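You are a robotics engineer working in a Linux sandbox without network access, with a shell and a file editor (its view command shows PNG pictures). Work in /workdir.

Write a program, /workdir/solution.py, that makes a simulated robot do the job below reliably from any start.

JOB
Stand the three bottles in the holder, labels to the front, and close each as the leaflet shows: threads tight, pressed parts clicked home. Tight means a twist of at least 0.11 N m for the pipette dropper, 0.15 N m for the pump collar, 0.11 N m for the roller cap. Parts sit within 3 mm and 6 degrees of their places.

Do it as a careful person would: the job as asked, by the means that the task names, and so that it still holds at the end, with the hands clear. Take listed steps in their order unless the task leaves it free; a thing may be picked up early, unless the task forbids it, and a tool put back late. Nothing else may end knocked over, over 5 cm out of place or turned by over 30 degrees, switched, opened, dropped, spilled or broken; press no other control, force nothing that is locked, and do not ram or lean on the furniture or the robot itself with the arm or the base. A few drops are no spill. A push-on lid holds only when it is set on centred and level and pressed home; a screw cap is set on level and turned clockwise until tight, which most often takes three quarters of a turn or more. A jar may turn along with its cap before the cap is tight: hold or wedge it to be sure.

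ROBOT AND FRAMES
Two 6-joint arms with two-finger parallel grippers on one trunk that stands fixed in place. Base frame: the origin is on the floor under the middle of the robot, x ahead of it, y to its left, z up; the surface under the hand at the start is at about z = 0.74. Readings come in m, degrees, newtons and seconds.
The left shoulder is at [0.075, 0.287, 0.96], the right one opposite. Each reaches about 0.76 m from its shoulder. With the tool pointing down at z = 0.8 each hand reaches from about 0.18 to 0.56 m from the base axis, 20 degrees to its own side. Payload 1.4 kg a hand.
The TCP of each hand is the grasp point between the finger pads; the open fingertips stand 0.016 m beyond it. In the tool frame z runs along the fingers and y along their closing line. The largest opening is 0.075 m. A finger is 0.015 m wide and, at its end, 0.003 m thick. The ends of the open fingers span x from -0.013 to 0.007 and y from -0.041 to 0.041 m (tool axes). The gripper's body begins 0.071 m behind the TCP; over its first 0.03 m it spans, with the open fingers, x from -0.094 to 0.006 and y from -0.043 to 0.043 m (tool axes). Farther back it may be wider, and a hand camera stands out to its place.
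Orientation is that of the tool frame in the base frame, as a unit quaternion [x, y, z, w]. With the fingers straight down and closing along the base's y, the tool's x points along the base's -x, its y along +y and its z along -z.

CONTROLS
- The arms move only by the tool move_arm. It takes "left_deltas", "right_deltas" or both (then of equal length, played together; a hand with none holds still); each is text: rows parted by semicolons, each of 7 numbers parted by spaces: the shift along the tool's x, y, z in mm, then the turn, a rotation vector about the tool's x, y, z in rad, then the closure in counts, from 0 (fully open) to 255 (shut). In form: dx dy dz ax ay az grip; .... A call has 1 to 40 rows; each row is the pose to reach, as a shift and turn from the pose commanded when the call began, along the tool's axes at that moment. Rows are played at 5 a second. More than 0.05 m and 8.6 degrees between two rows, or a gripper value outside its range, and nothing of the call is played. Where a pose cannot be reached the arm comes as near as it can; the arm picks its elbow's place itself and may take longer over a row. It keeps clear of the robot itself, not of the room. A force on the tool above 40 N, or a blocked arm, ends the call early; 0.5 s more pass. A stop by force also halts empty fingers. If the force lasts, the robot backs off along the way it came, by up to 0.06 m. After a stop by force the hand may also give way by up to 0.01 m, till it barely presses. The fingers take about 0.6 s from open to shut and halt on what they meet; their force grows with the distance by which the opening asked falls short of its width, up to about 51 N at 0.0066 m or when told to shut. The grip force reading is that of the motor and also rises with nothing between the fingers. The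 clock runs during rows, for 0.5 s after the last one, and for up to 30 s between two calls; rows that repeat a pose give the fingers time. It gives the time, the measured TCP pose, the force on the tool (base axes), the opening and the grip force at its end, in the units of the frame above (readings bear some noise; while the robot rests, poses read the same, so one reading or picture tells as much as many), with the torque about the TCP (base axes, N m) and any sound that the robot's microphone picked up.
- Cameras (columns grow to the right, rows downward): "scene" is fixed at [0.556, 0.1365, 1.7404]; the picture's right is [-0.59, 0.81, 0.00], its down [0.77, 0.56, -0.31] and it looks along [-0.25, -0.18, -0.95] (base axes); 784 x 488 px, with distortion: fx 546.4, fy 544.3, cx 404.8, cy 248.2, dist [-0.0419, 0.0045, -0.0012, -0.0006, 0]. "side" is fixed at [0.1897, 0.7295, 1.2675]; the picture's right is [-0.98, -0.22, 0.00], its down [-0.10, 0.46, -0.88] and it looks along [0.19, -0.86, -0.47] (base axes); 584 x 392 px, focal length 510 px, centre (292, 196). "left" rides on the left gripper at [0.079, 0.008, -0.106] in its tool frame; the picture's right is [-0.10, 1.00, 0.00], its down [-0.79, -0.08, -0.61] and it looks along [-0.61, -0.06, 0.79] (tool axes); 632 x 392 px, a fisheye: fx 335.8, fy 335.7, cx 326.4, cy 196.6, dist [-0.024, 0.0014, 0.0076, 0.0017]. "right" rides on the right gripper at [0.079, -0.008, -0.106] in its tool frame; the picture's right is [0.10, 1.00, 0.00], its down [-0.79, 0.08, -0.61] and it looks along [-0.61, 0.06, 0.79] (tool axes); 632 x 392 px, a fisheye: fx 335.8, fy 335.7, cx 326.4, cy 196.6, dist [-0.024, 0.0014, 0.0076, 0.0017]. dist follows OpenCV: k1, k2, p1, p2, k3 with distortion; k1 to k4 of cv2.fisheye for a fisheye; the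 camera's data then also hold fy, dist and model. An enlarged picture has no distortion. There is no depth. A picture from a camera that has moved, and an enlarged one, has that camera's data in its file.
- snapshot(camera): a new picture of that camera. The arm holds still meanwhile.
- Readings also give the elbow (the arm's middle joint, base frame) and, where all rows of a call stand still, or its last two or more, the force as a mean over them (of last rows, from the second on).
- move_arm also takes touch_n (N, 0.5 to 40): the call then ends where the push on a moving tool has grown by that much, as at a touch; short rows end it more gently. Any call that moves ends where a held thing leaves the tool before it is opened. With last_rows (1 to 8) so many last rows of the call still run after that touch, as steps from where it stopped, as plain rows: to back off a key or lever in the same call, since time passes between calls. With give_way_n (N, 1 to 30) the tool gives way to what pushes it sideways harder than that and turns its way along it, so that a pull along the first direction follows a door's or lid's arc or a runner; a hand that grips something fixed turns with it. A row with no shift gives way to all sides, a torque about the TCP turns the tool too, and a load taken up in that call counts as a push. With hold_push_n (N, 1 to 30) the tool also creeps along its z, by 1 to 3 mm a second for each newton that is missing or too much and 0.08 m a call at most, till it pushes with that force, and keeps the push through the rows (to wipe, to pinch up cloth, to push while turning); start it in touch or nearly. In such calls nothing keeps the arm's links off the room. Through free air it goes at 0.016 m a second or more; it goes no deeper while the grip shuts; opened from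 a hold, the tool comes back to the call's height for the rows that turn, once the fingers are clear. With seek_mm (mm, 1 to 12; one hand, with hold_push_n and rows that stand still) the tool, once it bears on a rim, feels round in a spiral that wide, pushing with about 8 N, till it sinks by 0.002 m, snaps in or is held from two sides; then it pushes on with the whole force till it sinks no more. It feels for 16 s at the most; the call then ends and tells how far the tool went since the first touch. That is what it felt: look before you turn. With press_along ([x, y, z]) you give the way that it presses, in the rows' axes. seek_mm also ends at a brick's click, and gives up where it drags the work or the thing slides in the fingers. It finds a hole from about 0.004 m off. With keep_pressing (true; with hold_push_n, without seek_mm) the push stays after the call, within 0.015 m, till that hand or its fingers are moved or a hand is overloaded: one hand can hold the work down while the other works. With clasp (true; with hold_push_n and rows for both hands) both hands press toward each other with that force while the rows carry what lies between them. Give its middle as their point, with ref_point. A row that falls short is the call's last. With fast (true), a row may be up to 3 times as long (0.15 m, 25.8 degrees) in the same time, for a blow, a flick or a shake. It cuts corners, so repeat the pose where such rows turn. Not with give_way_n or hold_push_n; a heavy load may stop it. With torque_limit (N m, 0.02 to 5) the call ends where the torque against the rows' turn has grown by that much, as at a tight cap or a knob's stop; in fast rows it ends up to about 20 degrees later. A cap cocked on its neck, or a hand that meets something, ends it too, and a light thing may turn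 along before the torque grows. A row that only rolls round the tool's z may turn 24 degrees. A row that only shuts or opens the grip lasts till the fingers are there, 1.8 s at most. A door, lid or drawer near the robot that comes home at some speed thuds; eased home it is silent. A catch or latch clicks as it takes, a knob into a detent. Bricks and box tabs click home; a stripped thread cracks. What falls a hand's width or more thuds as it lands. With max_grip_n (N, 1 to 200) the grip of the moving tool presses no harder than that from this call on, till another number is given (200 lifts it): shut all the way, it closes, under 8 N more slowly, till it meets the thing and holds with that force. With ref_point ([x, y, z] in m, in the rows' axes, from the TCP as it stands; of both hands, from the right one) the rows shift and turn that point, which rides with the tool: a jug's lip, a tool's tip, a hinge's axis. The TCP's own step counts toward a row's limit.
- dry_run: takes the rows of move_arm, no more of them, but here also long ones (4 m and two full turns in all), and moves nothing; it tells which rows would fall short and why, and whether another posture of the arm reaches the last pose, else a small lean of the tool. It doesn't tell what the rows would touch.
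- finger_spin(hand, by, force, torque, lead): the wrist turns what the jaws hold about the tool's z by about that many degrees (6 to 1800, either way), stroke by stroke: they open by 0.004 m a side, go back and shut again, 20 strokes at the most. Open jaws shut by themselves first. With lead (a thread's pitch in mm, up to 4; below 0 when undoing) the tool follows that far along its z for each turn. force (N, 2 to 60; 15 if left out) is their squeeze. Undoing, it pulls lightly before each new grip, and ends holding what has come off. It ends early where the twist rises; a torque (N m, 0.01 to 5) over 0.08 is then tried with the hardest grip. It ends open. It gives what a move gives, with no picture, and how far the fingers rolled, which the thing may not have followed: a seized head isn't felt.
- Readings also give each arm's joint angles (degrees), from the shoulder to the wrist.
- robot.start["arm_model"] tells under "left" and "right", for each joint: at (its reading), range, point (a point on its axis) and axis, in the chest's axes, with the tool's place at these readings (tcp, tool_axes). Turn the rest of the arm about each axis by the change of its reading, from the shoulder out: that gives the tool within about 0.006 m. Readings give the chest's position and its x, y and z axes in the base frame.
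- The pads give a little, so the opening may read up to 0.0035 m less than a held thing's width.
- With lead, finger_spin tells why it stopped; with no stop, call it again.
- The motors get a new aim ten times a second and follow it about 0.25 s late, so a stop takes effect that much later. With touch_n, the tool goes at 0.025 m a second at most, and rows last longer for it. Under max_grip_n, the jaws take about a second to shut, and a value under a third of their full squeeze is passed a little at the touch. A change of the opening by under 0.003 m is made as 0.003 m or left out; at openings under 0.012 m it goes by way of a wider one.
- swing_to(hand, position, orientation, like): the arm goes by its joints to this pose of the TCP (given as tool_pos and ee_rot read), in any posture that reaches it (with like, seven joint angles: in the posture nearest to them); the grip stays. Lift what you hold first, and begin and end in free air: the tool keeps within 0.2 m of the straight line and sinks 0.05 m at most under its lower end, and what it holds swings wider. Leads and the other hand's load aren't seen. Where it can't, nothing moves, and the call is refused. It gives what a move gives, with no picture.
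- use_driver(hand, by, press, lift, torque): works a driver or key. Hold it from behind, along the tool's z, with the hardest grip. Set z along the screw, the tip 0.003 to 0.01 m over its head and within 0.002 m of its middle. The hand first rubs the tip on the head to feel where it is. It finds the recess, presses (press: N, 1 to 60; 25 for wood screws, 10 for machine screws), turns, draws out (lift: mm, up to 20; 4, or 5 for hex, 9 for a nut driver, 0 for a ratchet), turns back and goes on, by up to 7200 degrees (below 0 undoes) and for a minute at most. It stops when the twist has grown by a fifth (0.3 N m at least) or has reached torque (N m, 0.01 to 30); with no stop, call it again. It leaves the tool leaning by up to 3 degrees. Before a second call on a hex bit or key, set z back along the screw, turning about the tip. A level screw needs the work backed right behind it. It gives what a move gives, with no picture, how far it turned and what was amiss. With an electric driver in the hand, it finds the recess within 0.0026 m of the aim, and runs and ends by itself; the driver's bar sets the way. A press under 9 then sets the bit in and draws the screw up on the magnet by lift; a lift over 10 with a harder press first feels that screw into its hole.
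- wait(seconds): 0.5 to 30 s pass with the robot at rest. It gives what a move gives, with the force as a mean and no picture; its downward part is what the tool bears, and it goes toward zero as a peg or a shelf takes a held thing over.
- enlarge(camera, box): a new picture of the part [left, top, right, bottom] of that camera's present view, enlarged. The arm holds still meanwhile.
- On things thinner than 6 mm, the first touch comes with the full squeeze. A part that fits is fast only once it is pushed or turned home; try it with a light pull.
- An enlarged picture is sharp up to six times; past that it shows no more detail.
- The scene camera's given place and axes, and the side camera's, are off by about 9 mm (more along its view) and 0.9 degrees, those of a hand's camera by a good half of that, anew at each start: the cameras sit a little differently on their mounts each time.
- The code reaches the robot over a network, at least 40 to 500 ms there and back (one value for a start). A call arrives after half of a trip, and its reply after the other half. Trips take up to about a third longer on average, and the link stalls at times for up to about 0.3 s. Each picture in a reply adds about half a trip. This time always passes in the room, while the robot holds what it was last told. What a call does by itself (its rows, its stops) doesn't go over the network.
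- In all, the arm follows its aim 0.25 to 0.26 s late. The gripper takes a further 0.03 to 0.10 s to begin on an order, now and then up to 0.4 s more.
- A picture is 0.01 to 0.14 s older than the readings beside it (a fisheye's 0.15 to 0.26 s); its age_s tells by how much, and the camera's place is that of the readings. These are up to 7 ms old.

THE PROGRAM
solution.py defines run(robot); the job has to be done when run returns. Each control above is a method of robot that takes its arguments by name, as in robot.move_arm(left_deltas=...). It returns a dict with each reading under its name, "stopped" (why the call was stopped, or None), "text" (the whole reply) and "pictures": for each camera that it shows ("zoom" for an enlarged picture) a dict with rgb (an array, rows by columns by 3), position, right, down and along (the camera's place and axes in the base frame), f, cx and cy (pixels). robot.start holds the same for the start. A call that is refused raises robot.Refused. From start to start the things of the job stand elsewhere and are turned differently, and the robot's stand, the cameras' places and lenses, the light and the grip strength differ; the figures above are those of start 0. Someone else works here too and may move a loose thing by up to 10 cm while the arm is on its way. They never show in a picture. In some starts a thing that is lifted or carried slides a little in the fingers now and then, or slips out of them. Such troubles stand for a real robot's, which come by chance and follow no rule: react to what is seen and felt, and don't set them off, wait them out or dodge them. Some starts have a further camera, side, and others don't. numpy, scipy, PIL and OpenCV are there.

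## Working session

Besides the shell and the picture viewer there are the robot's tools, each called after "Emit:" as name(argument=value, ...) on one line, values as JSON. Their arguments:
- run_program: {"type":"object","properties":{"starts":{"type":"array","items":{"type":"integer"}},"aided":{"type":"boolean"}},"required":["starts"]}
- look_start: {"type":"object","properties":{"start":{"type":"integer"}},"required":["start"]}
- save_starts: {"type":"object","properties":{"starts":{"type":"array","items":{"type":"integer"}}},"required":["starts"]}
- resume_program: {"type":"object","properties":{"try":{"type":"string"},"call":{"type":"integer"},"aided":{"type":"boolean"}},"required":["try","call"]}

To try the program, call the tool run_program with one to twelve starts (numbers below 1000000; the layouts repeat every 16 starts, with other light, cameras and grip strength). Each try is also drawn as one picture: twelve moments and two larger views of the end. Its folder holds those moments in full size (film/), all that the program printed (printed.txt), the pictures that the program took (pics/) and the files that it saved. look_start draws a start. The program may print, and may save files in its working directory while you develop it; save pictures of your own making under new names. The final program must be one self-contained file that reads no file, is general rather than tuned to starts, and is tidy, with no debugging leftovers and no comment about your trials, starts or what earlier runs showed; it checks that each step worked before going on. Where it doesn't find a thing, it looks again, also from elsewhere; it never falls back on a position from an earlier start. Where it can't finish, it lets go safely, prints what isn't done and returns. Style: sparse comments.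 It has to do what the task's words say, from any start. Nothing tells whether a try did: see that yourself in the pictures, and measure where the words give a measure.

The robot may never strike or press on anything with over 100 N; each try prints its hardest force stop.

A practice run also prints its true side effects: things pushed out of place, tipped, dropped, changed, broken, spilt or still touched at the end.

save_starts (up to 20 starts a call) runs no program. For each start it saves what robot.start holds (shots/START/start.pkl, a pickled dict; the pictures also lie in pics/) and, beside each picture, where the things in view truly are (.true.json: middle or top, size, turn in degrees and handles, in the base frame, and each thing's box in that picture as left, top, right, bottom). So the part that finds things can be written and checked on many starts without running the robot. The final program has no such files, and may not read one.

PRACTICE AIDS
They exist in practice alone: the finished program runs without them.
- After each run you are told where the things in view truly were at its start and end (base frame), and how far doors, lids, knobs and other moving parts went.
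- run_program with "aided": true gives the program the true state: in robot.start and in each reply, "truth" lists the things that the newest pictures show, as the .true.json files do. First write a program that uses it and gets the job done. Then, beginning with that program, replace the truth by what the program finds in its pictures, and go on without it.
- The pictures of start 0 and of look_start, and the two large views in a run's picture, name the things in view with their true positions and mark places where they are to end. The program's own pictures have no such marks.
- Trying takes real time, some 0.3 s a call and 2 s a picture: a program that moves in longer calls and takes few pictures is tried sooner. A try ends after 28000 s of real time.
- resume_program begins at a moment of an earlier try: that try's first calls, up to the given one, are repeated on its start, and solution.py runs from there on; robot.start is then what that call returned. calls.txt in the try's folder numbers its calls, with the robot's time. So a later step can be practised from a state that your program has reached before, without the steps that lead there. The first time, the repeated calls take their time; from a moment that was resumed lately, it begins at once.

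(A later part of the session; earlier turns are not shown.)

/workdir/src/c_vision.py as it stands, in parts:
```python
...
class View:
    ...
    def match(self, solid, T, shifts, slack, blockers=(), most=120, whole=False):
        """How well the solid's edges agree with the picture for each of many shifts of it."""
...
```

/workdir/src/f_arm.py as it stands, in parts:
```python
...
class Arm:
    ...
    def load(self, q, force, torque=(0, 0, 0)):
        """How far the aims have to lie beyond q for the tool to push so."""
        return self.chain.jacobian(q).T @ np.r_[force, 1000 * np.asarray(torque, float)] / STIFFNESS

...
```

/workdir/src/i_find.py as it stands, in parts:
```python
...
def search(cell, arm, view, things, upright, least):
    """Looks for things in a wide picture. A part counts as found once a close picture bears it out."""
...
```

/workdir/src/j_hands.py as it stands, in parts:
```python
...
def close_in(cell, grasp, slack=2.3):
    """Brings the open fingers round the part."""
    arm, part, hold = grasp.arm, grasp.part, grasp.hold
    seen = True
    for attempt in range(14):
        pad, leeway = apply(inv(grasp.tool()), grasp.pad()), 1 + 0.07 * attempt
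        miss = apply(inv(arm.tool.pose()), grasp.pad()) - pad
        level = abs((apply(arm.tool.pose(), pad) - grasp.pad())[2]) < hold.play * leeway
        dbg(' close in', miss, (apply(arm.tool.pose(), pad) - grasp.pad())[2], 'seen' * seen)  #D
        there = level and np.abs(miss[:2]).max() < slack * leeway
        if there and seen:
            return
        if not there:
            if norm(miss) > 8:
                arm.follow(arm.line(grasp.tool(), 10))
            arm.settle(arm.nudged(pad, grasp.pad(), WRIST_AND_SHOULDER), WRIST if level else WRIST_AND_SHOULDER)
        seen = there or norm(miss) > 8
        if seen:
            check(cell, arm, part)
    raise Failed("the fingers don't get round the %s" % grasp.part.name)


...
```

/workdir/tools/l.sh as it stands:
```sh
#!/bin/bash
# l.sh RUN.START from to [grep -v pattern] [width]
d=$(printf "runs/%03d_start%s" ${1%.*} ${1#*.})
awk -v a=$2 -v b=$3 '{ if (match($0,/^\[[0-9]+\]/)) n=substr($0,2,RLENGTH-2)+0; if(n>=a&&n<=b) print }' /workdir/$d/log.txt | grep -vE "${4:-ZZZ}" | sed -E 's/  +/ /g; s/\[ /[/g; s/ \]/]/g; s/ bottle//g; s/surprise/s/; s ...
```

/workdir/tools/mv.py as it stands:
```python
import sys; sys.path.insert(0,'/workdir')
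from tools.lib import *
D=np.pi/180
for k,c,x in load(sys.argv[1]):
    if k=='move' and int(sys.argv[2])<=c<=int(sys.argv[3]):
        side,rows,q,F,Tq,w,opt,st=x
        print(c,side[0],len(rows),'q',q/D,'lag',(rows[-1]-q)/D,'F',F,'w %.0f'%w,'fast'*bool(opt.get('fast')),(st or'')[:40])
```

Emit:
run_program(starts=[49,50,53,56,57,63], aided=true)

```text
start 49: the program ran to its end; ended at 289 s after 140 calls; force stops 0; side effects: none; picture: runs/027_start49/film.png
truly, at the start (base frame, m): capping holder middle [0.476, -0.091, 0.758], turned 113.0 degrees; dropper show bottle middle [0.489, 0.099, 0.781], turned -116.0 degrees; spray show bottle middle [0.463, 0.206, 0.781], turned -116.0 degrees; roller show bottle middle [0.53, 0.173, 0.781], turned -116.0 degrees; spray pump middle [0.492, -0.356, 0.789], turned -90.0 degrees; neck wiper middle [0.425, -0.27, 0.75], turned -90.0 degrees; pipette dropper middle [0.39, -0.47, 0.752], turned 108.0 degrees; pump collar middle [0.425, -0.37, 0.751], turned -90.0 degrees; spray button middle [0.352, -0.32, 0.751], turned -90.0 degrees; spray cover middle [0.403, 0.235, 0.767], turned -116.0 degrees; roller ball middle [0.425, -0.32, 0.755], turned -90.0 degrees; roller cap middle [0.386, 0.15, 0.759], turned -116.0 degrees; show bottle tray middle [0.449, 0.166, 0.745], turned -116.0 degrees; closure tray middle [0.42, -0.32, 0.774], turned -90.0 degrees
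truly, at the end (base frame, m): capping holder middle [0.476, -0.091, 0.758], turned 113.0 degrees; dropper show bottle middle [0.497, -0.152, 0.791], turned 113.0 degrees; spray show bottle middle [0.473, -0.093, 0.791], turned 113.0 degrees; roller show bottle middle [0.447, -0.033, 0.791], turned 112.0 degrees; spray pump middle [0.492, -0.356, 0.789], turned -90.0 degrees; neck wiper middle [0.383, -0.257, 0.75], turned -86.0 degrees; pipette dropper middle [0.39, -0.47, 0.752], turned 108.0 degrees; pump collar middle [0.425, -0.37, 0.751], turned -90.0 degrees; spray button middle [0.352, -0.32, 0.751], turned -90.0 degrees; spray cover middle [0.403, 0.235, 0.767], turned -116.0 degrees; roller ball middle [0.425, -0.32, 0.755], turned -90.0 degrees; roller cap middle [0.386, 0.15, 0.759], turned -116.0 degrees; closure tray middle [0.42, -0.32, 0.774], turned -90.0 degrees; show bottle tray middle [0.449, 0.166, 0.745], turned -116.0 degrees; show bottle leaflet middle [0.773, -0.031, 0.873], turned -92.0 degrees
[127] the wiper isn't where it should be
FAILED work TypeError("can't multiply sequence by non-int of type 'numpy.bool'")
not home ['wiper', 'dropper', 'pump', 'collar', 'button', 'cover', 'ball', 'cap'] t=288

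start 50: the program ran to its end; ended at 284 s after 128 calls; force stops 0; side effects: spray bottle is still touched; picture: runs/027_start50/film.png
truly, at the start (base frame, m): capping holder middle [0.391, -0.19, 0.758], turned -172.0 degrees; dropper show bottle middle [0.533, 0.057, 0.781], turned -86.0 degrees; spray show bottle middle [0.457, 0.136, 0.781], turned -86.0 degrees; roller show bottle middle [0.532, 0.141, 0.781], turned -86.0 degrees; spray pump middle [0.483, -0.41, 0.789], turned -92.0 degrees; neck wiper middle [0.419, -0.322, 0.75], turned -92.0 degrees; pipette dropper middle [0.32, -0.43, 0.757], turned 35.0 degrees; pump collar middle [0.416, -0.422, 0.751], turned -92.0 degrees; spray button middle [0.344, -0.37, 0.751], turned -92.0 degrees; spray cover middle [0.391, 0.131, 0.767], turned -86.0 degrees; roller ball middle [0.417, -0.372, 0.755], turned -92.0 degrees; roller cap middle [0.418, 0.049, 0.759], turned -86.0 degrees; closure tray middle [0.412, -0.372, 0.774], turned -92.0 degrees; face cloth middle [0.596, 0.366, 0.758], its own corners [[0.694, 0.454, 0.756], [0.505, 0.455, 0.747], [0.496, 0.303, 0.747], [0.694, 0.276, 0.751]], 39% lying open; face cloth tray middle [0.595, 0.365, 0.76], turned -90.0 degrees; show bottle tray middle [0.465, 0.094, 0.745], turned -86.0 degrees
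truly, at the end (base frame, m): capping holder middle [0.391, -0.19, 0.758], turned -172.0 degrees; dropper show bottle middle [0.455, -0.186, 0.791], turned -172.0 degrees; spray show bottle middle [0.458, 0.136, 0.781], turned -88.0 degrees; roller show bottle middle [0.532, 0.141, 0.781], turned -86.0 degrees; spray pump middle [0.483, -0.41, 0.789], turned -92.0 degrees; neck wiper middle [0.419, -0.322, 0.75], turned -92.0 degrees; pipette dropper middle [0.32, -0.43, 0.757], turned 35.0 degrees; pump collar middle [0.416, -0.422, 0.751], turned -92.0 degrees; spray button middle [0.344, -0.37, 0.751], turned -92.0 degrees; spray cover middle [0.391, 0.131, 0.767], turned -86.0 degrees; roller ball middle [0.417, -0.372, 0.755], turned -92.0 degrees; roller cap middle [0.418, 0.049, 0.759], turned -86.0 degrees; show bottle tray middle [0.465, 0.094, 0.745], turned -86.0 degrees; face cloth middle [0.596, 0.366, 0.758], its own corners [[0.694, 0.454, 0.756], [0.505, 0.455, 0.747], [0.496, 0.303, 0.747], [0.694, 0.276, 0.751]], 39% lying open; face cloth tray middle [0.595, 0.365, 0.76], turned -90.0 degrees; show bottle leaflet middle [0.809, -0.1, 0.873], turned -91.0 degrees
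[72] the brown bottle isn't where it should be
[116] the green bottle isn't where it should be
FAILED work TypeError("can't multiply sequence by non-int of type 'numpy.bool'")
not home ['green bottle', 'blue bottle', 'wiper', 'dropper', 'pump', 'collar', 'button', 'cover', 'ball', 'cap'] t=284

start 53: the program ran to its end; ended at 299 s after 157 calls; force stops 0; side effects: none; picture: runs/027_start53/film.png
truly, at the start (base frame, m): capping holder middle [0.441, -0.154, 0.758], turned 21.0 degrees; dropper show bottle middle [0.527, 0.104, 0.781], turned -76.0 degrees; spray show bottle middle [0.439, 0.169, 0.781], turned -76.0 degrees; roller show bottle middle [0.512, 0.187, 0.781], turned -76.0 degrees; spray pump middle [0.492, -0.384, 0.789], turned -88.0 degrees; neck wiper middle [0.422, -0.3, 0.75], turned -88.0 degrees; pipette dropper middle [0.337, -0.38, 0.756], turned 74.0 degrees; pump collar middle [0.426, -0.4, 0.751], turned -88.0 degrees; spray button middle [0.351, -0.353, 0.751], turned -88.0 degrees; spray cover middle [0.374, 0.153, 0.767], turned -76.0 degrees; roller ball middle [0.424, -0.35, 0.755], turned -88.0 degrees; roller cap middle [0.415, 0.077, 0.759], turned -76.0 degrees; closure tray middle [0.419, -0.35, 0.774], turned -88.0 degrees; face cloth middle [0.596, 0.366, 0.758], its own corners [[0.694, 0.454, 0.756], [0.505, 0.455, 0.747], [0.496, 0.303, 0.747], [0.694, 0.276, 0.751]], 39% lying open; face cloth tray middle [0.595, 0.365, 0.76], turned -90.0 degrees; show bottle tray middle [0.454, 0.13, 0.745], turned -76.0 degrees
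truly, at the end (base frame, m): capping holder middle [0.441, -0.154, 0.758], turned 21.0 degrees; dropper show bottle middle [0.379, -0.173, 0.791], turned 21.0 degrees; spray show bottle middle [0.439, -0.15, 0.791], turned 22.0 degrees; roller show bottle middle [0.498, -0.127, 0.791], turned 21.0 degrees; spray pump middle [0.492, -0.384, 0.789], turned -88.0 degrees; neck wiper middle [0.422, -0.3, 0.75], turned -88.0 degrees; pipette dropper middle [0.337, -0.38, 0.756], turned 74.0 degrees; pump collar middle [0.426, -0.4, 0.751], turned -88.0 degrees; spray button middle [0.351, -0.353, 0.751], turned -88.0 degrees; spray cover middle [0.374, 0.153, 0.767], turned -76.0 degrees; roller ball middle [0.424, -0.35, 0.755], turned -88.0 degrees; roller cap middle [0.415, 0.077, 0.759], turned -76.0 degrees; closure tray middle [0.419, -0.35, 0.774], turned -88.0 degrees; show bottle leaflet middle [0.729, -0.144, 0.873], turned -87.0 degrees; filling spout middle [0.482, -0.43, 0.402], turned -90.0 degrees; piston knob middle [0.478, -0.353, 0.366], turned -90.0 degrees
[63] the brown bottle can't go to its seat the way it is held
FAILED work TypeError("can't multiply sequence by non-int of type 'numpy.bool'")
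not home ['wiper', 'dropper', 'pump', 'collar', 'button', 'cover', 'ball', 'cap'] t=299

start 56: the program ran to its end; ended at 139 s after 57 calls; force stops 0; side effects: none; picture: runs/027_start56/film.png
truly, at the start (base frame, m): capping holder middle [0.392, 0.003, 0.758], turned -97.0 degrees; dropper show bottle middle [0.485, 0.188, 0.781], turned -105.0 degrees; spray show bottle middle [0.438, 0.287, 0.781], turned -105.0 degrees; roller show bottle middle [0.511, 0.268, 0.781], turned -105.0 degrees; spray pump middle [0.481, -0.295, 0.789], turned -91.0 degrees; neck wiper middle [0.415, -0.208, 0.75], turned -91.0 degrees; pipette dropper middle [0.483, -0.184, 0.764], turned 162.0 degrees; pump collar middle [0.414, -0.308, 0.751], turned -91.0 degrees; spray button middle [0.342, -0.257, 0.751], turned -91.0 degrees; spray cover middle [0.373, 0.304, 0.767], turned -105.0 degrees; roller ball middle [0.415, -0.258, 0.755], turned -91.0 degrees; roller cap middle [0.373, 0.217, 0.759], turned -105.0 degrees; show bottle tray middle [0.432, 0.245, 0.745], turned -105.0 degrees; closure tray middle [0.41, -0.258, 0.774], turned -91.0 degrees; face cloth middle [0.596, 0.466, 0.758], its own corners [[0.694, 0.554, 0.756], [0.505, 0.555, 0.747], [0.496, 0.403, 0.747], [0.694, 0.376, 0.751]], 39% lying open; face cloth tray middle [0.595, 0.465, 0.76], turned -90.0 degrees
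truly, at the end (base frame, m): capping holder middle [0.392, 0.003, 0.758], turned -97.0 degrees; dropper show bottle middle [0.403, 0.066, 0.791], turned -97.0 degrees; spray show bottle middle [0.438, 0.287, 0.781], turned -105.0 degrees; roller show bottle middle [0.511, 0.268, 0.781], turned -105.0 degrees; spray pump middle [0.481, -0.295, 0.789], turned -91.0 degrees; neck wiper middle [0.415, -0.208, 0.75], turned -91.0 degrees; pipette dropper middle [0.483, -0.184, 0.764], turned 162.0 degrees; pump collar middle [0.414, -0.308, 0.751], turned -91.0 degrees; spray button middle [0.342, -0.257, 0.751], turned -91.0 degrees; spray cover middle [0.373, 0.304, 0.767], turned -105.0 degrees; roller ball middle [0.415, -0.258, 0.755], turned -91.0 degrees; roller cap middle [0.373, 0.217, 0.759], turned -105.0 degrees; show bottle tray middle [0.432, 0.245, 0.745], turned -105.0 degrees; face cloth middle [0.596, 0.466, 0.758], its own corners [[0.694, 0.554, 0.756], [0.505, 0.555, 0.747], [0.496, 0.403, 0.747], [0.694, 0.376, 0.751]], 39% lying open; face cloth tray middle [0.595, 0.465, 0.76], turned -90.0 degrees
FAILED work TypeError("can't multiply sequence by non-int of type 'numpy.bool'")
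not home ['green bottle', 'blue bottle', 'wiper', 'dropper', 'pump', 'collar', 'button', 'cover', 'ball', 'cap'] t=138

start 57: the program ran to its end; ended at 146 s after 53 calls; force stops 0; side effects: none; picture: runs/027_start57/film.png
truly, at the start (base frame, m): capping holder middle [0.469, -0.193, 0.758], turned 124.0 degrees; dropper show bottle middle [0.517, 0.06, 0.781], turned -88.0 degrees; spray show bottle middle [0.444, 0.142, 0.781], turned -88.0 degrees; roller show bottle middle [0.519, 0.144, 0.781], turned -88.0 degrees; spray pump middle [0.486, -0.453, 0.789], turned -93.0 degrees; neck wiper middle [0.423, -0.363, 0.75], turned -93.0 degrees; pipette dropper middle [0.358, -0.434, 0.756], turned -3.0 degrees; pump collar middle [0.418, -0.463, 0.751], turned -93.0 degrees; spray button middle [0.348, -0.409, 0.751], turned -93.0 degrees; spray cover middle [0.377, 0.139, 0.767], turned -88.0 degrees; roller ball middle [0.421, -0.413, 0.755], turned -93.0 degrees; roller cap middle [0.402, 0.056, 0.759], turned -88.0 degrees; closure tray middle [0.416, -0.413, 0.774], turned -93.0 degrees; face cloth middle [0.596, 0.316, 0.758], its own corners [[0.694, 0.404, 0.756], [0.505, 0.405, 0.747], [0.496, 0.253, 0.747], [0.694, 0.226, 0.751]], 39% lying open; face cloth tray middle [0.595, 0.315, 0.76], turned -90.0 degrees; show bottle leaflet middle [0.689, -0.291, 0.873], turned -90.0 degrees
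truly, at the end (base frame, m): capping holder middle [0.469, -0.193, 0.758], turned 124.0 degrees; dropper show bottle middle [0.517, 0.061, 0.781], turned -86.0 degrees; spray show bottle middle [0.444, 0.142, 0.781], turned -88.0 degrees; roller show bottle middle [0.519, 0.145, 0.781], turned -88.0 degrees; spray pump middle [0.486, -0.453, 0.789], turned -93.0 degrees; neck wiper middle [0.423, -0.363, 0.75], turned -93.0 degrees; pipette dropper middle [0.358, -0.434, 0.756], turned -3.0 degrees; pump collar middle [0.418, -0.463, 0.751], turned -93.0 degrees; spray button middle [0.348, -0.409, 0.751], turned -93.0 degrees; spray cover middle [0.377, 0.139, 0.767], turned -88.0 degrees; roller ball middle [0.421, -0.413, 0.755], turned -93.0 degrees; roller cap middle [0.402, 0.056, 0.759], turned -88.0 degrees; show bottle tray middle [0.45, 0.1, 0.745], turned -88.0 degrees; face cloth middle [0.596, 0.316, 0.758], its own corners [[0.694, 0.404, 0.756], [0.505, 0.405, 0.747], [0.496, 0.253, 0.747], [0.694, 0.226, 0.751]], 39% lying open; face cloth tray middle [0.595, 0.315, 0.76], turned -90.0 degrees; show bottle leaflet middle [0.689, -0.291, 0.873], turned -90.0 degrees
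FAILED work TypeError("can't multiply sequence by non-int of type 'numpy.bool'")
not home ['brown bottle', 'green bottle', 'blue bottle', 'wiper', 'dropper', 'pump', 'collar', 'button', 'cover', 'ball', 'cap'] t=146

start 63: the program ran to its end; ended at 95 s after 41 calls; force stops 0; side effects: none; picture: runs/027_start63/film.png
truly, at the start (base frame, m): capping holder middle [0.513, 0.033, 0.758], turned -66.0 degrees; dropper show bottle middle [0.577, 0.238, 0.781], turned -96.0 degrees; spray show bottle middle [0.515, 0.328, 0.781], turned -96.0 degrees; roller show bottle middle [0.59, 0.321, 0.781], turned -96.0 degrees; spray pump middle [0.538, -0.257, 0.789], turned -90.0 degrees; neck wiper middle [0.476, -0.166, 0.751], turned -71.0 degrees; pipette dropper middle [0.481, -0.142, 0.761], turned 31.0 degrees; pump collar middle [0.471, -0.271, 0.751], turned -90.0 degrees; spray button middle [0.398, -0.22, 0.751], turned -90.0 degrees; spray cover middle [0.448, 0.335, 0.767], turned -96.0 degrees; roller ball middle [0.471, -0.221, 0.755], turned -90.0 degrees; roller cap middle [0.462, 0.249, 0.759], turned -96.0 degrees; show bottle tray middle [0.516, 0.286, 0.745], turned -96.0 degrees; closure tray middle [0.466, -0.221, 0.774], turned -90.0 degrees
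truly, at the end (base frame, m): capping holder middle [0.513, 0.033, 0.758], turned -66.0 degrees; dropper show bottle middle [0.577, 0.238, 0.781], turned -96.0 degrees; spray show bottle middle [0.515, 0.328, 0.781], turned -96.0 degrees; roller show bottle middle [0.59, 0.321, 0.781], turned -96.0 degrees; spray pump middle [0.538, -0.257, 0.789], turned -90.0 degrees; neck wiper middle [0.476, -0.166, 0.751], turned -71.0 degrees; pipette dropper middle [0.481, -0.142, 0.761], turned 31.0 degrees; pump collar middle [0.471, -0.271, 0.751], turned -90.0 degrees; spray button middle [0.398, -0.22, 0.751], turned -90.0 degrees; spray cover middle [0.449, 0.335, 0.767], turned -96.0 degrees; roller ball middle [0.471, -0.221, 0.755], turned -90.0 degrees; roller cap middle [0.462, 0.249, 0.759], turned -96.0 degrees; show bottle tray middle [0.516, 0.286, 0.745], turned -96.0 degrees; face cloth middle [0.646, 0.516, 0.758], its own corners [[0.744, 0.604, 0.756], [0.555, 0.605, 0.747], [0.546, 0.453, 0.747], [0.744, 0.426, 0.751]], 39% lying open; face cloth tray middle [0.645, 0.515, 0.76], turned -90.0 degrees; show bottle leaflet middle [0.868, -0.099, 0.873], turned -103.0 degrees
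FAILED work TypeError("can't multiply sequence by non-int of type 'numpy.bool'")
not home ['brown bottle', 'green bottle', 'blue bottle', 'wiper', 'dropper', 'pump', 'collar', 'button', 'cover', 'ball', 'cap'] t=95
```

```bash
cd /workdir && sed -i "s/'seen' \* seen/'seen' * bool(seen)/" src/j_hands.py && tools/l.sh 27.50 40 118 'pic |guesses|rivals|label' 165 | head -120
```

```text
[41] fit ball sup 0.78 weak 0.70 n 192 s 2.4 [1.99 -3.34 -2.72 -0.64 -0.32 -0.01]
[41] FOUND ball [408.81 -390.68 755.2] [-0.01 0.01 1.] <ball [417 -372 744 766] y-92 t0>
[42] fit collar sup 0.75 weak 0.65 n 218 s 2.0 [1.42 -2.55 0.21 -0.15 -0.14 -0.]
[42] FOUND collar [406.83 -441.26 751.3] [-0. 0. 1.] <collar [416 -422 744 758] y-92 t0>
[43] fit wiper sup 0.83 weak 0.73 n 191 s 2.5 [1.22 -2.99 -0.03 -1.08 -0.76 -0.01]
[43] FOUND wiper [410.84 -339.87 750.78] [-0.01 0.02 1.] <wiper [419 -322 744 757] y-92 t0>
[43] LOOK right [402.25 -387.62 740.] 0 ['dropper', 'button']
[45] fit rack sup 0.95 weak 0.88 n 189 s 1.8 [6.63 -5.12 0.35 -0.59 -0.57 0.12]
[45] NOT SEEN white tray
[45] fit grey tray sup 0.95 weak 0.57 n 204 s 2.5 [0.04 0.82 -0.04 -0.23 -0.11 -0.11]
[45] fit wiper SLIP sup 0.64 weak 0.49 n 59 s 0.7 [-1.09 2.71 -1.12 0.01 -2.18 0.13]
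[45] fit collar sup 0.75 weak 0.58 n 83 s 0.5 [-0.38 0.99 -0.26 0.1 0.18 0.06]
[45] fit ball sup 0.67 weak 0.48 n 61 s 0.7 [0.71 -0.28 -0.92 0.07 -0.05 -0.33]
[46] fit dropper sup 0.81 weak 0.65 n 241 s 2.9 [-2.18 2.49 -6.3 1.29 1.08 -0.]
[46] FOUND dropper [303.9 -447.7 758.38] [0.87 0.49 -0.02] <droppe [320 -430 744 769] y35 t90>
[47] fit button sup 0.94 weak 0.81 n 134 s 4.5 [-5.37 -2.12 0.8 -0.97 0.37 -0.01]
[47] FOUND button [329.99 -387.96 751.17] [0.01 0.02 1.] <button [344 -370 744 758] y-92 t0>
[47] ===== work t=94 real 193
[47] ===== brown t=94 real 193
[47] LOOK left [460. 0. 740.] 0 ['holder']
[50] fit rack sup 0.82 weak 0.55 n 49 s 2.1 [4.14 9.77 -4.65 1.39 -0.27 0.03]
[50] fit white tray SLIP sup 0.96 weak 0.77 n 173 s 2.7 [4.98 -2.36 4.33 0.34 0.1 -0.09]
[50] fit grey tray sup 0.88 weak 0.74 n 36 s 1.5 [3.61 -0.91 -2.73 -0.01 -0.25 0.33]
[50] fit brown sup 0.75 weak 0.60 n 146 s 2.5 [0.84 3.53 -2.07 0.48 -0.3 -0.85]
[50] fit green sup 0.77 weak 0.52 n 170 s 2.0 [-0.94 0.55 -0.77 0.1 0.31 0.06]
[50] fit cap SLIP sup 0.79 weak 0.57 n 90 s 1.4 [1.87 0.96 -4.07 0.17 0.62 0.06]
[50] LOOK left [460. 0. 740.] 0.900 ['holder']
[52] NOT SEEN rack
[52] NOT SEEN white tray sup 0.43 weak 0.26 n 179 s 2.4 [5.79 4.13 -0.81 0.18 -0.49 0.2]
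[52] NOT SEEN grey tray
[52] fit brown sup 0.74 weak 0.53 n 136 s 3.0 [-7.01 -2.06 -0.57 -0.47 -0.28 1.24]
[52] fit green sup 0.73 weak 0.56 n 142 s 1.8 [0.46 -1.12 0.02 -0. -0.34 0.48]
[52] fit cap sup 0.74 weak 0.60 n 88 s 0.5 [0.11 1.46 -0.55 0.12 0.1 0.]
[52] LOOK left [460. 0. 740.] -0.900 ['holder']
[54] fit rack sup 0.93 weak 0.76 n 20 s 3.0 [-12.16 10.04 14.31 0.12 1.5 -0.91]
[54] fit white tray SLIP sup 0.87 weak 0.64 n 194 s 5.7 [8.2 -7.17 0.36 -0.79 1.85 -0.36]
[54] fit grey tray SLIP sup 0.95 weak 0.82 n 46 s 1.5 [9.96 12.13 -12.79 0.45 -1.33 -0.31]
[54] fit brown sup 0.69 weak 0.55 n 161 s 2.0 [0.56 1.46 0.03 0.05 -0.03 -0.91]
[54] fit green sup 0.68 weak 0.55 n 183 s 2.9 [-1.52 -0.18 1.45 0.47 0.18 -0.18]
[54] fit cap sup 0.85 weak 0.67 n 89 s 1.2 [-0.01 -0.72 0.26 0.07 -0.16 0.1]
[54] LOOK left [460. 0. 740.] 0 ['holder']
[56] fit rack sup 0.78 weak 0.36 n 45 s 2.4 [1.31 -12.39 2.37 -0.32 0.27 1.16]
[56] fit white tray SLIP sup 0.99 weak 0.92 n 180 s 2.0 [-8.14 0.37 2.7 0.24 0.55 0.33]
[56] fit grey tray sup 0.88 weak 0.58 n 33 s 5.4 [15.1 8.8 -11.34 0.24 -1.36 -0.82]
[56] fit brown sup 0.72 weak 0.60 n 144 s 3.0 [0.54 2.71 0.15 0.32 -0.2 0.15]
[56] fit green SLIP sup 0.74 weak 0.47 n 169 s 0.8 [2.17 -1.55 -2.96 -0.03 -0.12 1.86]
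[56] fit cap sup 0.76 weak 0.57 n 89 s 1.0 [3.34 -1.67 -0.23 -0.33 -0.26 0.34]
[56] LOOK left [600. 0. 740.] 0 ['holder']
[58] NOT SEEN rack
[58] fit white tray SLIP sup 0.98 weak 0.91 n 142 s 2.4 [1.56 -8.76 1.87 -0.69 0.92 -1.42]
[58] NOT SEEN grey tray
[58] fit brown sup 0.78 weak 0.68 n 177 s 1.7 [-1.96 -0.13 -0.61 0.13 0.11 0.29]
[58] LOOK left [300. 0. 740.] 0 ['holder']
[60] NOT SEEN rack
[60] fit white tray sup 0.98 weak 0.81 n 124 s 1.9 [3.7 1.64 -2.92 0.31 -0.48 -0.12]
[60] NOT SEEN grey tray SLIP sup 0.31 weak 0.04 n 53 s 5.4 [14.45 56.92 -26.31 5.49 -1.84 2.]
[60] fit cap sup 0.82 weak 0.70 n 77 s 2.5 [0.66 1.46 0.07 0.17 -0.07 -0.32]
[60] LOOK right [460. -250. 740.] 0 ['holder']
[63] fit rack sup 0.85 weak 0.58 n 170 s 2.2 [0.96 8.35 -2.15 1.25 -0.33 0.27]
[63] NOT SEEN white tray
[63] fit grey tray SLIP sup 0.94 weak 0.72 n 73 s 0.9 [-3.79 1.23 1.03 -0. 0.43 -1.43]
[63] fit wiper sup 0.71 weak 0.45 n 60 s 2.3 [-1.23 6.14 -1.88 0.26 1.68 0.09]
[63] fit holder sup 0.73 weak 0.58 n 458 s 1.7 [0.71 2.8 -1.34 0.38 -0.36 -0.67]
[63] FOUND holder [385.43 -204.76 762.97] [0. 0. 1.] <holder [391 -190 740 776] y-172 t0>
[63] PLAN direct brown 2.075 here 0.314 there 0.017
[63] PLAN brown 2.075 right h 66 lean 34.000 spin 140.000 via None
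[65] fit brown sup 0.71 weak 0.50 n 273 s 3.4 [-0.86 9.7 5.24 0.95 0.95 -0.02]
[65] close in [6.1 -11.95 17.48] 18.146 seen
[67] settle [1, 3, 4] [-0.05 -0.46 -0.31 -1.54 0.17 0.09]
[68] NOT SEEN brown SLIP sup 0.41 weak 0.05 n 333 s 5.5 [-30.19 -12.27 9.14 -1.62 -5.87 -4.74]
[68] TROUBLE the brown isn't where it should be
[72] ===== brown t=161 real 277
[72] LOOK left [532.23 44.18 740.] 0 ['brown']
[75] NOT SEEN holder
[75] NOT SEEN rack
[75] fit white tray SLIP sup 0.90 weak 0.60 n 212 s 1.8 [5.14 4.54 1.44 0.81 -0.03 -0.81]
[75] NOT SEEN grey tray
[75] fit green sup 0.66 weak 0.50 n 184 s 2.1 [0.89 4.12 -1.04 0.07 -0.14 -1.74]
[75] fit blue SLIP sup 0.71 weak 0.52 n 159 s 0.6 [-0.43 0.44 -1.73 1.14 -0.32 -0.79]
[75] fit cap sup 0.75 weak 0.58 n 96 s 0.7 [1.24 -0.16 -1.04 0.15 -0.19 0.01]
[76] fit brown sup 0.71 weak 0.55 n 354 s 4.0 [6.8 -3.84 1.77 -0.42 -0.88 -16.78]
[76] FOUND brown [545.37 45.94 781.53] [-0.01 0.01 1.] <brown [539 61 744 818] y-106 t0>
[76] PLAN direct brown 2.152 here 0.443 there 0.016
[76] PLAN brown 2.152 right h 66 lean 34.000 spin 150.000 via None
[79] fit brown sup 0.64 weak 0.45 n 276 s 2.6 [-1.94 -5.26 -0.06 -1.16 0.85 -0.61]
[79] close in [19.22 -1.51 22.88] 29.704 seen
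[81] settle [1, 3, 4] [0.07 -1.1 1.88 -1.02 -0. 0.11]
[82] fit brown SLIP sup 0.78 weak 0.54 n 431 s 1.2 [0.05 -3.21 3.2 -0.09 0.96 1.35]
[82] close in [-0.48 1.09 -1.76] -1.723 seen
[83] gripped 17.200
[85] fit brown sup 0.80 weak 0.56 n 381 s 1.2 [-0.63 -0.78 0.42 -0.66 0.11 0.5]
[85] ===== held brown t=193 real 311
[85] turn 0.000 cost 0.166 rise 0.000
[87] fit brown sup 0.76 weak 0.59 n 382 s 1.0 [0.93 -0.53 0.21 -0.27 -0.38 0.01]
[88] fit holder sup 0.70 weak 0.48 n 456 s 1.7 [0.71 0.93 -2.05 -0.08 -0.11 -0.]
[88] ===== over brown t=198 real 320
[88] turn 0.000 cost 0.172 rise 0.000
[90] settle [3, 4] [-0.04 0.12 0.19 0.97 0.33 -0.03]
[91] fit holder sup 0.65 weak 0.38 n 426 s 0.7 [-0.84 -0.77 0.18 -0.08 0.19 0.09]
[91] fit brown sup 0.75 weak 0.58 n 310 s 0.3 [0.03 -0.02 0.01 -0.01 0.02 0.03]
[91] line up [-5.98 -1.75] aim [0. 0.] gap 9.879 tilt [-0.17 0.33 0.08] <brown [454 -186 784 859] y-172 t0> <holder [391 -190 740 776] y-172 t0>
[92] settle [3, 4] [0.01 0.3 0.03 0.69 0.22 0.02]
[93] fit holder sup 0.65 weak 0.35 n 423 s 0.8 [-0.38 -0. -0.13 0.05 0.04 0.05]
[93] fit brown sup 0.75 weak 0.57 n 307 s 0.3 [0.01 0.01 0.02 0. 0.02 0.01]
[93] line up [-3.84 -0.42] aim [0. 0.] gap 10.413 tilt [-0.4 0.81 0.12] <brown [456 -185 785 860] y-172 t1> <holder [391 -190 740 776] y-172 t0>
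[94] settle [3, 4] [-0. 0.25 0.03 0.29 0.24 -0.01]
[95] fit holder sup 0.66 weak 0.35 n 419 s 1.1 [0.06 0.04 -0.14 0.05 -0.09 0.09]
[95] fit brown sup 0.74 weak 0.56 n 307 s 0.3 [0. 0.01 0.02 0.02 0.02 0.01]
[95] line up [-1.7 0.32] aim [0. 0.] gap 11.373 tilt [-0.56 1.38 0.05] <brown [459 -184 785 860] y-172 t1> <holder [391 -190 740 776] y-172 t0>
[96] settle [3, 4] [-0.05 0.29 -0.04 0.08 0.14 -0.02]
[97] fit holder sup 0.65 weak 0.32 n 423 s 0.9 [-0.12 0.2 -0.1 0.05 -0.04 -0.01]
[97] fit brown sup 0.75 weak 0.54 n 302 s 0.3 [0.01 0.02 0.01 0.01 0.01 0.]
[97] line up [-0.35 0.41] aim [0. 0.] gap 11.767 tilt [-0.59 1.66 -0.02] <brown [460 -184 786 861] y-172 t2> <holder [391 -190 740 776] y-172 t0>
[98] swung in [2.21 -0.42 12.49] entry 22.000 [-2.7 -0.3 0.9] lag [-0.01 1.16 -0.22 0.58 -0.09 -0.02]
[99] fit holder sup 0.66 weak 0.42 n 428 s 0.6 [0.36 -0.18 -0.08 -0.01 -0.08 0.08]
[99] fit brown sup 0.69 weak 0.54 n 245 s 0.6 [0.02 -0.03 -0. -0.02 0.01 0.06]
[99] seen [1.9 -0.17 12.66] <brown [455 -186 765 840] y-172 t1> <holder [391 -190 740 776] y-172 t0>
[100] sink [2.3 -0.01 1.18] [1. 0.4 3.5]
[101] down [2.46 -0.97 1.] [-0.8 1.3 3.8] <brown [455 -186 754 828] y-172 t0> <holder [391 -190 740 776] y-172 t0>
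[104] fit holder sup 0.66 weak 0.42 n 426 s 1.5 [1.99 -0.25 0.21 0.06 -0.33 0.14]
```

```bash
cd /workdir && cat > tools/st.py <<'EOF'
# settle statistics: end q minus the commanded middle
import sys,re; sys.path.insert(0,'/workdir')
from tools.lib import *
D=np.pi/180
rows=[]
for r in sys.argv[1:]:
    M={c:x for k,c,x in load(r) if k=='move'};held='-'
    for l in open(rd(r)+'/log.txt'):
        m=re.match(r'\[(\d+)\]',l)
        if not m: continue
        c=int(m.group(1))
        if '===== held' in l: held=l.split('held ')[1].split()[0]
        elif '  left ' in l or 'TROUBLE' in l: held='-'
        elif '  settle' in l:
            side,R,q=M[c][:3];kind=len(re.search(r'\[([\d, ]+)\] \[',l[6:]).group(1).split(','))
            rows.append((r,c,side[0],kind,held,q/D,(q-R[-1])/D))
if __name__=='__main__':
    for x in rows: print(*x[:5],np.round(x[5]).astype(int),'pitch %d'%x[5][1:4].sum(),x[6][1:5])
EOF
python3 tools/st.py 27.49 27.50 27.53 27.56 27.57 | cut -c1-110
```

```text
27.49 44 r 3 - [ 42  64 -48 -44  11  23] pitch -28 [-0.14  0.29 -0.07 -0.17]
27.49 53 r 2 brown [ 24  44 -21 -25 -26 -92] pitch -1 [0.24 0.5  0.11 0.3 ]
27.49 55 r 2 brown [ 24  44 -21 -25 -25 -92] pitch -1 [0.19 0.24 0.21 0.24]
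27.49 57 r 2 brown [ 24  44 -21 -25 -25 -92] pitch -1 [ 0.21  0.17 -0.02  0.39]
27.49 59 r 2 brown [ 24  44 -21 -25 -25 -92] pitch -1 [0.21 0.18 0.01 0.47]
27.49 72 l 3 - [-19  38   0 -37  27  93] pitch 1 [ 0.24  0.26 -0.02  0.15]
27.49 81 l 2 green [-42  55 -37 -46  -8 -13] pitch -28 [0.28 0.3  0.07 0.09]
27.49 83 l 2 green [-42  55 -37 -46  -8 -13] pitch -29 [ 0.23  0.23  0.15 -0.12]
27.49 85 l 2 green [-42  55 -37 -46  -7 -13] pitch -28 [0.21 0.17 0.4  0.02]
27.49 87 l 2 green [-42  55 -37 -46  -7 -13] pitch -28 [0.18 0.21 0.47 0.09]
27.49 89 l 2 green [-42  55 -37 -46  -7 -13] pitch -28 [0.21 0.19 0.57 0.16]
27.49 101 l 3 - [-17  51 -24 -34  19  71] pitch -7 [0.37 0.19 0.31 0.22]
27.49 110 l 2 blue [-38  49 -29 -38 -16 -37] pitch -18 [0.22 0.21 0.22 0.17]
27.49 112 l 2 blue [-38  49 -29 -38 -16 -37] pitch -18 [0.26 0.12 0.42 0.01]
27.49 137 r 3 - [  7  26  35 -71  13  55] pitch -10 [ 0.49  0.11  0.03 -0.05]
27.49 139 r 3 - [  7  25  35 -70  13  55] pitch -10 [0.13 0.2  0.1  0.01]
27.50 67 r 3 - [ 35  59 -35 -58  12  17] pitch -34 [-0.26 -0.11 -1.54  0.17]
27.50 81 r 3 - [ 35  60 -36 -57   7   8] pitch -33 [-0.9   2.08 -1.26  0.07]
27.50 90 r 2 brown [ 22  20  21 -66 -22 -40] pitch -24 [0.22 0.39 0.49 0.4 ]
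27.50 92 r 2 brown [ 22  20  21 -66 -22 -40] pitch -25 [0.22 0.23 0.45 0.42]
27.50 94 r 2 brown [ 22  19  21 -67 -22 -40] pitch -25 [0.17 0.23 0.29 0.53]
27.50 96 r 2 brown [ 22  20  21 -67 -22 -40] pitch -26 [0.25 0.16 0.2  0.53]
27.50 108 r 3 - [ 45  57 -32 -60  12  17] pitch -35 [-0.7   0.22 -1.64 -0.13]
27.50 111 r 3 - [ 45  59 -35 -57  12  17] pitch -33 [ 0.15  0.35 -0.17  0.04]
27.50 125 r 3 - [ 45  58 -34 -58  11  15] pitch -33 [ 0.17  0.31 -0.84 -0.04]
27.50 127 r 2 - [ 45  58 -34 -58  12  15] pitch -33 [ 0.22  0.16 -1.46 -0.16]
27.53 31 l 3 - [-15  58 -36 -25 -36 -91] pitch -2 [-0.   -0.18 -0.03 -0.24]
27.53 40 l 2 brown [-63  60 -47 -36  30  52] pitch -23 [ 0.19  0.6   0.4  -0.39]
27.53 43 l 2 brown [-63  60 -47 -37  30  52] pitch -24 [ 0.26  0.72  0.21 -0.31]
27.53 46 l 2 brown [-63  59 -48 -37  30  52] pitch -25 [ 0.25 -0.54  0.84 -0.27]
27.53 48 l 2 brown [-63  59 -48 -37  30  52] pitch -25 [ 0.15  0.27  0.37 -0.22]
27.53 68 r 3 - [ 29  11  40 -59  -5 -30] pitch -7 [-0.02  0.12 -0.11  0.05]
27.53 77 r 2 brown [ 25  19  16 -46   4  38] pitch -9 [ 0.24  0.24 -0.13  0.21]
27.53 79 r 2 brown [ 25  20  16 -46   4  38] pitch -9 [0.24 0.19 0.03 0.29]
27.53 81 r 2 brown [ 25  20  16 -46   4  38] pitch -9 [0.2  0.19 0.03 0.23]
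27.53 94 l 3 - [ -10   39    0  -31  -34 -109] pitch 7 [0.19 0.06 0.72 0.06]
27.53 104 l 2 green [-54  57 -40 -49  19  32] pitch -32 [ 0.34  0.19  0.64 -0.04]
27.53 107 l 2 green [-54  57 -41 -49  19  32] pitch -32 [ 0.28  0.28  0.42 -0.31]
27.53 109 l 2 green [-54  57 -40 -49  19  32] pitch -32 [ 0.19  1.13  0.19 -0.17]
27.53 112 l 2 green [-54  57 -40 -50  19  32] pitch -32 [ 0.35  0.18  0.6  -0.1 ]
27.53 115 l 2 green [-54  57 -39 -50  19  32] pitch -32 [0.25 0.7  0.32 0.01]
27.53 127 l 3 - [  -4   54  -25  -21  -40 -106] pitch 7 [-0.01  0.34  0.35 -0.04]
27.53 139 l 2 blue [-50  59 -42 -54  25  34] pitch -36 [ 0.23  0.15  0.69 -0.16]
27.53 141 l 2 blue [-50  59 -42 -54  25  34] pitch -37 [ 0.18 -0.13  0.7  -0.27]
27.53 154 r 3 - [  0  26  36 -86  -1  -1] pitch -23 [0.03 0.2  0.01 0.02]
27.53 156 r 3 - [  0  26  36 -86  -1  -1] pitch -23 [ 0.11  0.2  -0.29  0.15]
27.56 31 l 3 - [-15  37   0 -53  -4  -9] pitch -16 [-0.06  0.32  0.07  0.01]
27.56 40 l 2 brown [-35  28   4 -50   3  18] pitch -17 [ 0.17  0.22 -0.05  0.08]
27.56 42 l 2 brown [-34  28   4 -50   3  18] pitch -17 [ 0.21  0.23 -0.05  0.1 ]
27.56 54 l 3 - [ -1  26  18 -59  -7 -22] pitch -14 [-0.02  0.47 -0.05  0.1 ]
27.56 56 l 2 - [ -1  26  18 -60  -7 -22] pitch -15 [ 0.18  0.22 -0.11  0.14]
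27.57 50 r 3 - [ 37  64 -46 -44  12  24] pitch -26 [-0.31  1.07 -0.3   0.25]
27.57 52 r 3 - [ 37  63 -47 -43  11  24] pitch -26 [ 0.24 -0.24  0.53 -0.1 ]
```

```bash
cd /workdir && tools/l.sh 27.50 104 118 'guesses|rivals|label' 165; echo; tools/l.sh 27.50 63 69 'guesses|rivals|label|fit' 165;  python3 tools/mv.py 27.50 63 68; echo; tools/l.sh 27.49 112 128 'guesses|rivals|label' 165
```

```text
[104] pic 56 f 573
[104] fit holder sup 0.66 weak 0.42 n 426 s 1.5 [1.99 -0.25 0.21 0.06 -0.33 0.14]
[104] fit brown sup 0.67 weak 0.55 n 256 s 0.6 [-0.39 0.14 0.58 -0.02 0.29 0.16]
[104] left brown [-63.11 -0.5 15.51] [-0.2 0.07 0.16] <brown [455 -186 754 828] y-172 t0>
[104] ===== green t=224 real 361
[104] PLAN direct green 2.003 here 0.017 there 0.016
[104] PLAN green 2.003 right h 66 lean 34.000 spin 150.000 via None
[106] pic 57 f 495
[106] fit green SLIP sup 0.75 weak 0.43 n 280 s 1.5 [2.87 4.53 5.3 0.86 0.56 0.04]
[106] close in [12.74 -10.32 15.16] 19.794 seen
[108] settle [1, 3, 4] [0. -0.9 0.02 -1.79 -0.57 -0.01]
[109] pic 58 f 680
[109] fit green SLIP sup 0.74 weak 0.54 n 418 s 2.8 [1.95 1.56 3.79 -11.38 -0.64 -0.39]
[109] close in [7.84 -8.32 6.22] 9.622 seen
[111] settle [1, 3, 4] [0.13 -0.05 0.15 -0.08 -0.18 -0.06]
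[112] pic 59 f 697
[112] NOT SEEN green SLIP sup 0.30 weak 0.15 n 444 s 1.9 [0.62 -3.1 -0.06 5.64 2.79 0.55]
[112] TROUBLE the green isn't where it should be
[116] ===== green t=251 real 403
[116] LOOK left [461.24 123.48 740.] 0 ['green']

[63] pic 41 f 531
[63] NOT SEEN white tray
[63] FOUND holder [385.43 -204.76 762.97] [0. 0. 1.] <holder [391 -190 740 776] y-172 t0>
[63] PLAN direct brown 2.075 here 0.314 there 0.017
[63] PLAN brown 2.075 right h 66 lean 34.000 spin 140.000 via None
[65] pic 42 f 491
[65] close in [6.1 -11.95 17.48] 18.146 seen
[67] settle [1, 3, 4] [-0.05 -0.46 -0.31 -1.54 0.17 0.09]
[68] pic 43 f 672
[68] NOT SEEN brown SLIP sup 0.41 weak 0.05 n 333 s 5.5 [-30.19 -12.27 9.14 -1.62 -5.87 -4.74]
[68] TROUBLE the brown isn't where it should be
64 r 12 q [ 35.54  57.09 -35.62 -53.2   12.18  16.51] lag [ 0.11  1.3   0.46 -0.62  0.23  0.43] F [1.3 1.1 3. ] w 31  
66 r 4 q [ 34.76  57.91 -34.51 -58.11  11.69  16.5 ] lag [-0.29  1.84  1.75 -0.64 -0.43  0.02] F [0.3 1.6 5.2] w 31  
67 r 22 q [ 34.7   58.5  -34.83 -58.34  12.2   16.58] lag [ 0.05  0.26  0.11  1.54 -0.17 -0.09] F [-2.  -0.3 -0.6] w 31 fast 

[112] settle [3, 4] [0.01 0.52 -0.08 0.11 -0.14 -0.01]
[113] pic 56 f 615
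[113] fit holder sup 0.76 weak 0.14 n 390 s 0.9 [-0.27 -0.24 0.04 -0.07 0.13 0.03]
[113] fit blue sup 0.70 weak 0.39 n 302 s 2.1 [0.2 0.01 -0.14 0.02 -0.2 0.01]
[113] line up [-0.68 -0.] aim [0. 0.] gap 9.440 tilt [-0.38 0.32 0.01] <blue b [449 -36 784 859] y112 t1> <holder [476 -91 740 776] y113 t0>
[114] swung in [1.32 0.14 14.65] entry 22.000 [-3.6 1.8 0.5] lag [-0.04 1.54 -0.26 0.39 -0.16 -0.04]
[115] pic 57 f 608
[115] fit holder sup 0.76 weak 0.10 n 354 s 1.4 [0.16 -0.34 -0.51 -0.04 0.06 0.05]
[115] fit blue sup 0.69 weak 0.39 n 278 s 1.2 [-0.03 0.09 -0.07 0.1 0.06 0.06]
[115] seen [1.09 0.47 15.15] <blue b [448 -33 768 843] y112 t1> <holder [476 -91 740 776] y113 t0>
[116] sink [-0.28 -0.24 1.94] [10. -7.7 -0.3]
[117] down [0.2 -0.2 0.21] [6.8 -4. 4.7] <blue b [447 -33 754 828] y112 t0> <holder [476 -91 740 776] y113 t0>
[120] pic 58 f 615
[120] fit holder sup 0.72 weak 0.14 n 385 s 1.5 [-1.66 -0.14 1.72 -0.06 0.33 0.04]
[120] fit blue sup 0.66 weak 0.52 n 267 s 1.4 [0.03 0.81 1.05 0.28 0.39 0.22]
[120] left blue [65.73 0.45 14.53] [0.11 -0.03 -0.05] <blue b [447 -33 754 828] y112 t0>
[120] ===== wiper t=249 real 401
[120] PLAN direct wiper 1.201 here 0.509 there 0.533
[120] PLAN wiper 1.201 right h 9.400 lean 22.000 spin 0.000 via None
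[123] pic 59 f 1216
[123] NOT SEEN wiper SLIP sup 0.14 weak 0.06 n 352 s 5.4 [-29.06 19.6 -10.43 -3.53 -1.77 1.07]
[123] TROUBLE the wiper isn't where it should be
[127] ===== wiper t=268 real 417
[127] LOOK right [421.95 -279.44 740.] 0 ['wiper']
```

```bash
cd /workdir && python3 tools/show.py 27.50 42,43,57,58,59,45 2>&1 | tail -3; cat tools/show.py
```

```text
    if x[0].isdigit(): r=[int(y) for y in x.split('-')];ns+=list(range(r[0],r[-1]+1))
                          ~~~^^^
ValueError: invalid literal for int() with base 10: '42,43,57,58,59,45'
import sys; sys.path.insert(0,'/workdir')
from tools.lib import *
src('a','b','c','d','e',g=globals())
a=sys.argv[2:];plain='plain' in a;ns=[]
for x in a:
    if x[0].isdigit(): r=[int(y) for y in x.split('-')];ns+=list(range(r[0],r[-1]+1))
c=min(len(ns),4 if len(ns)<=12 else 6)
show(globals(),sys.argv[1],ns,cols=c,w=min(632,1600//c if len(ns)<=12 else 1920//c),plain=plain)
```

```bash
cd /workdir && python3 tools/show.py 27.50 42 43 45 57 58 59 2>&1 | tail -3
```

```text
(no output)
```

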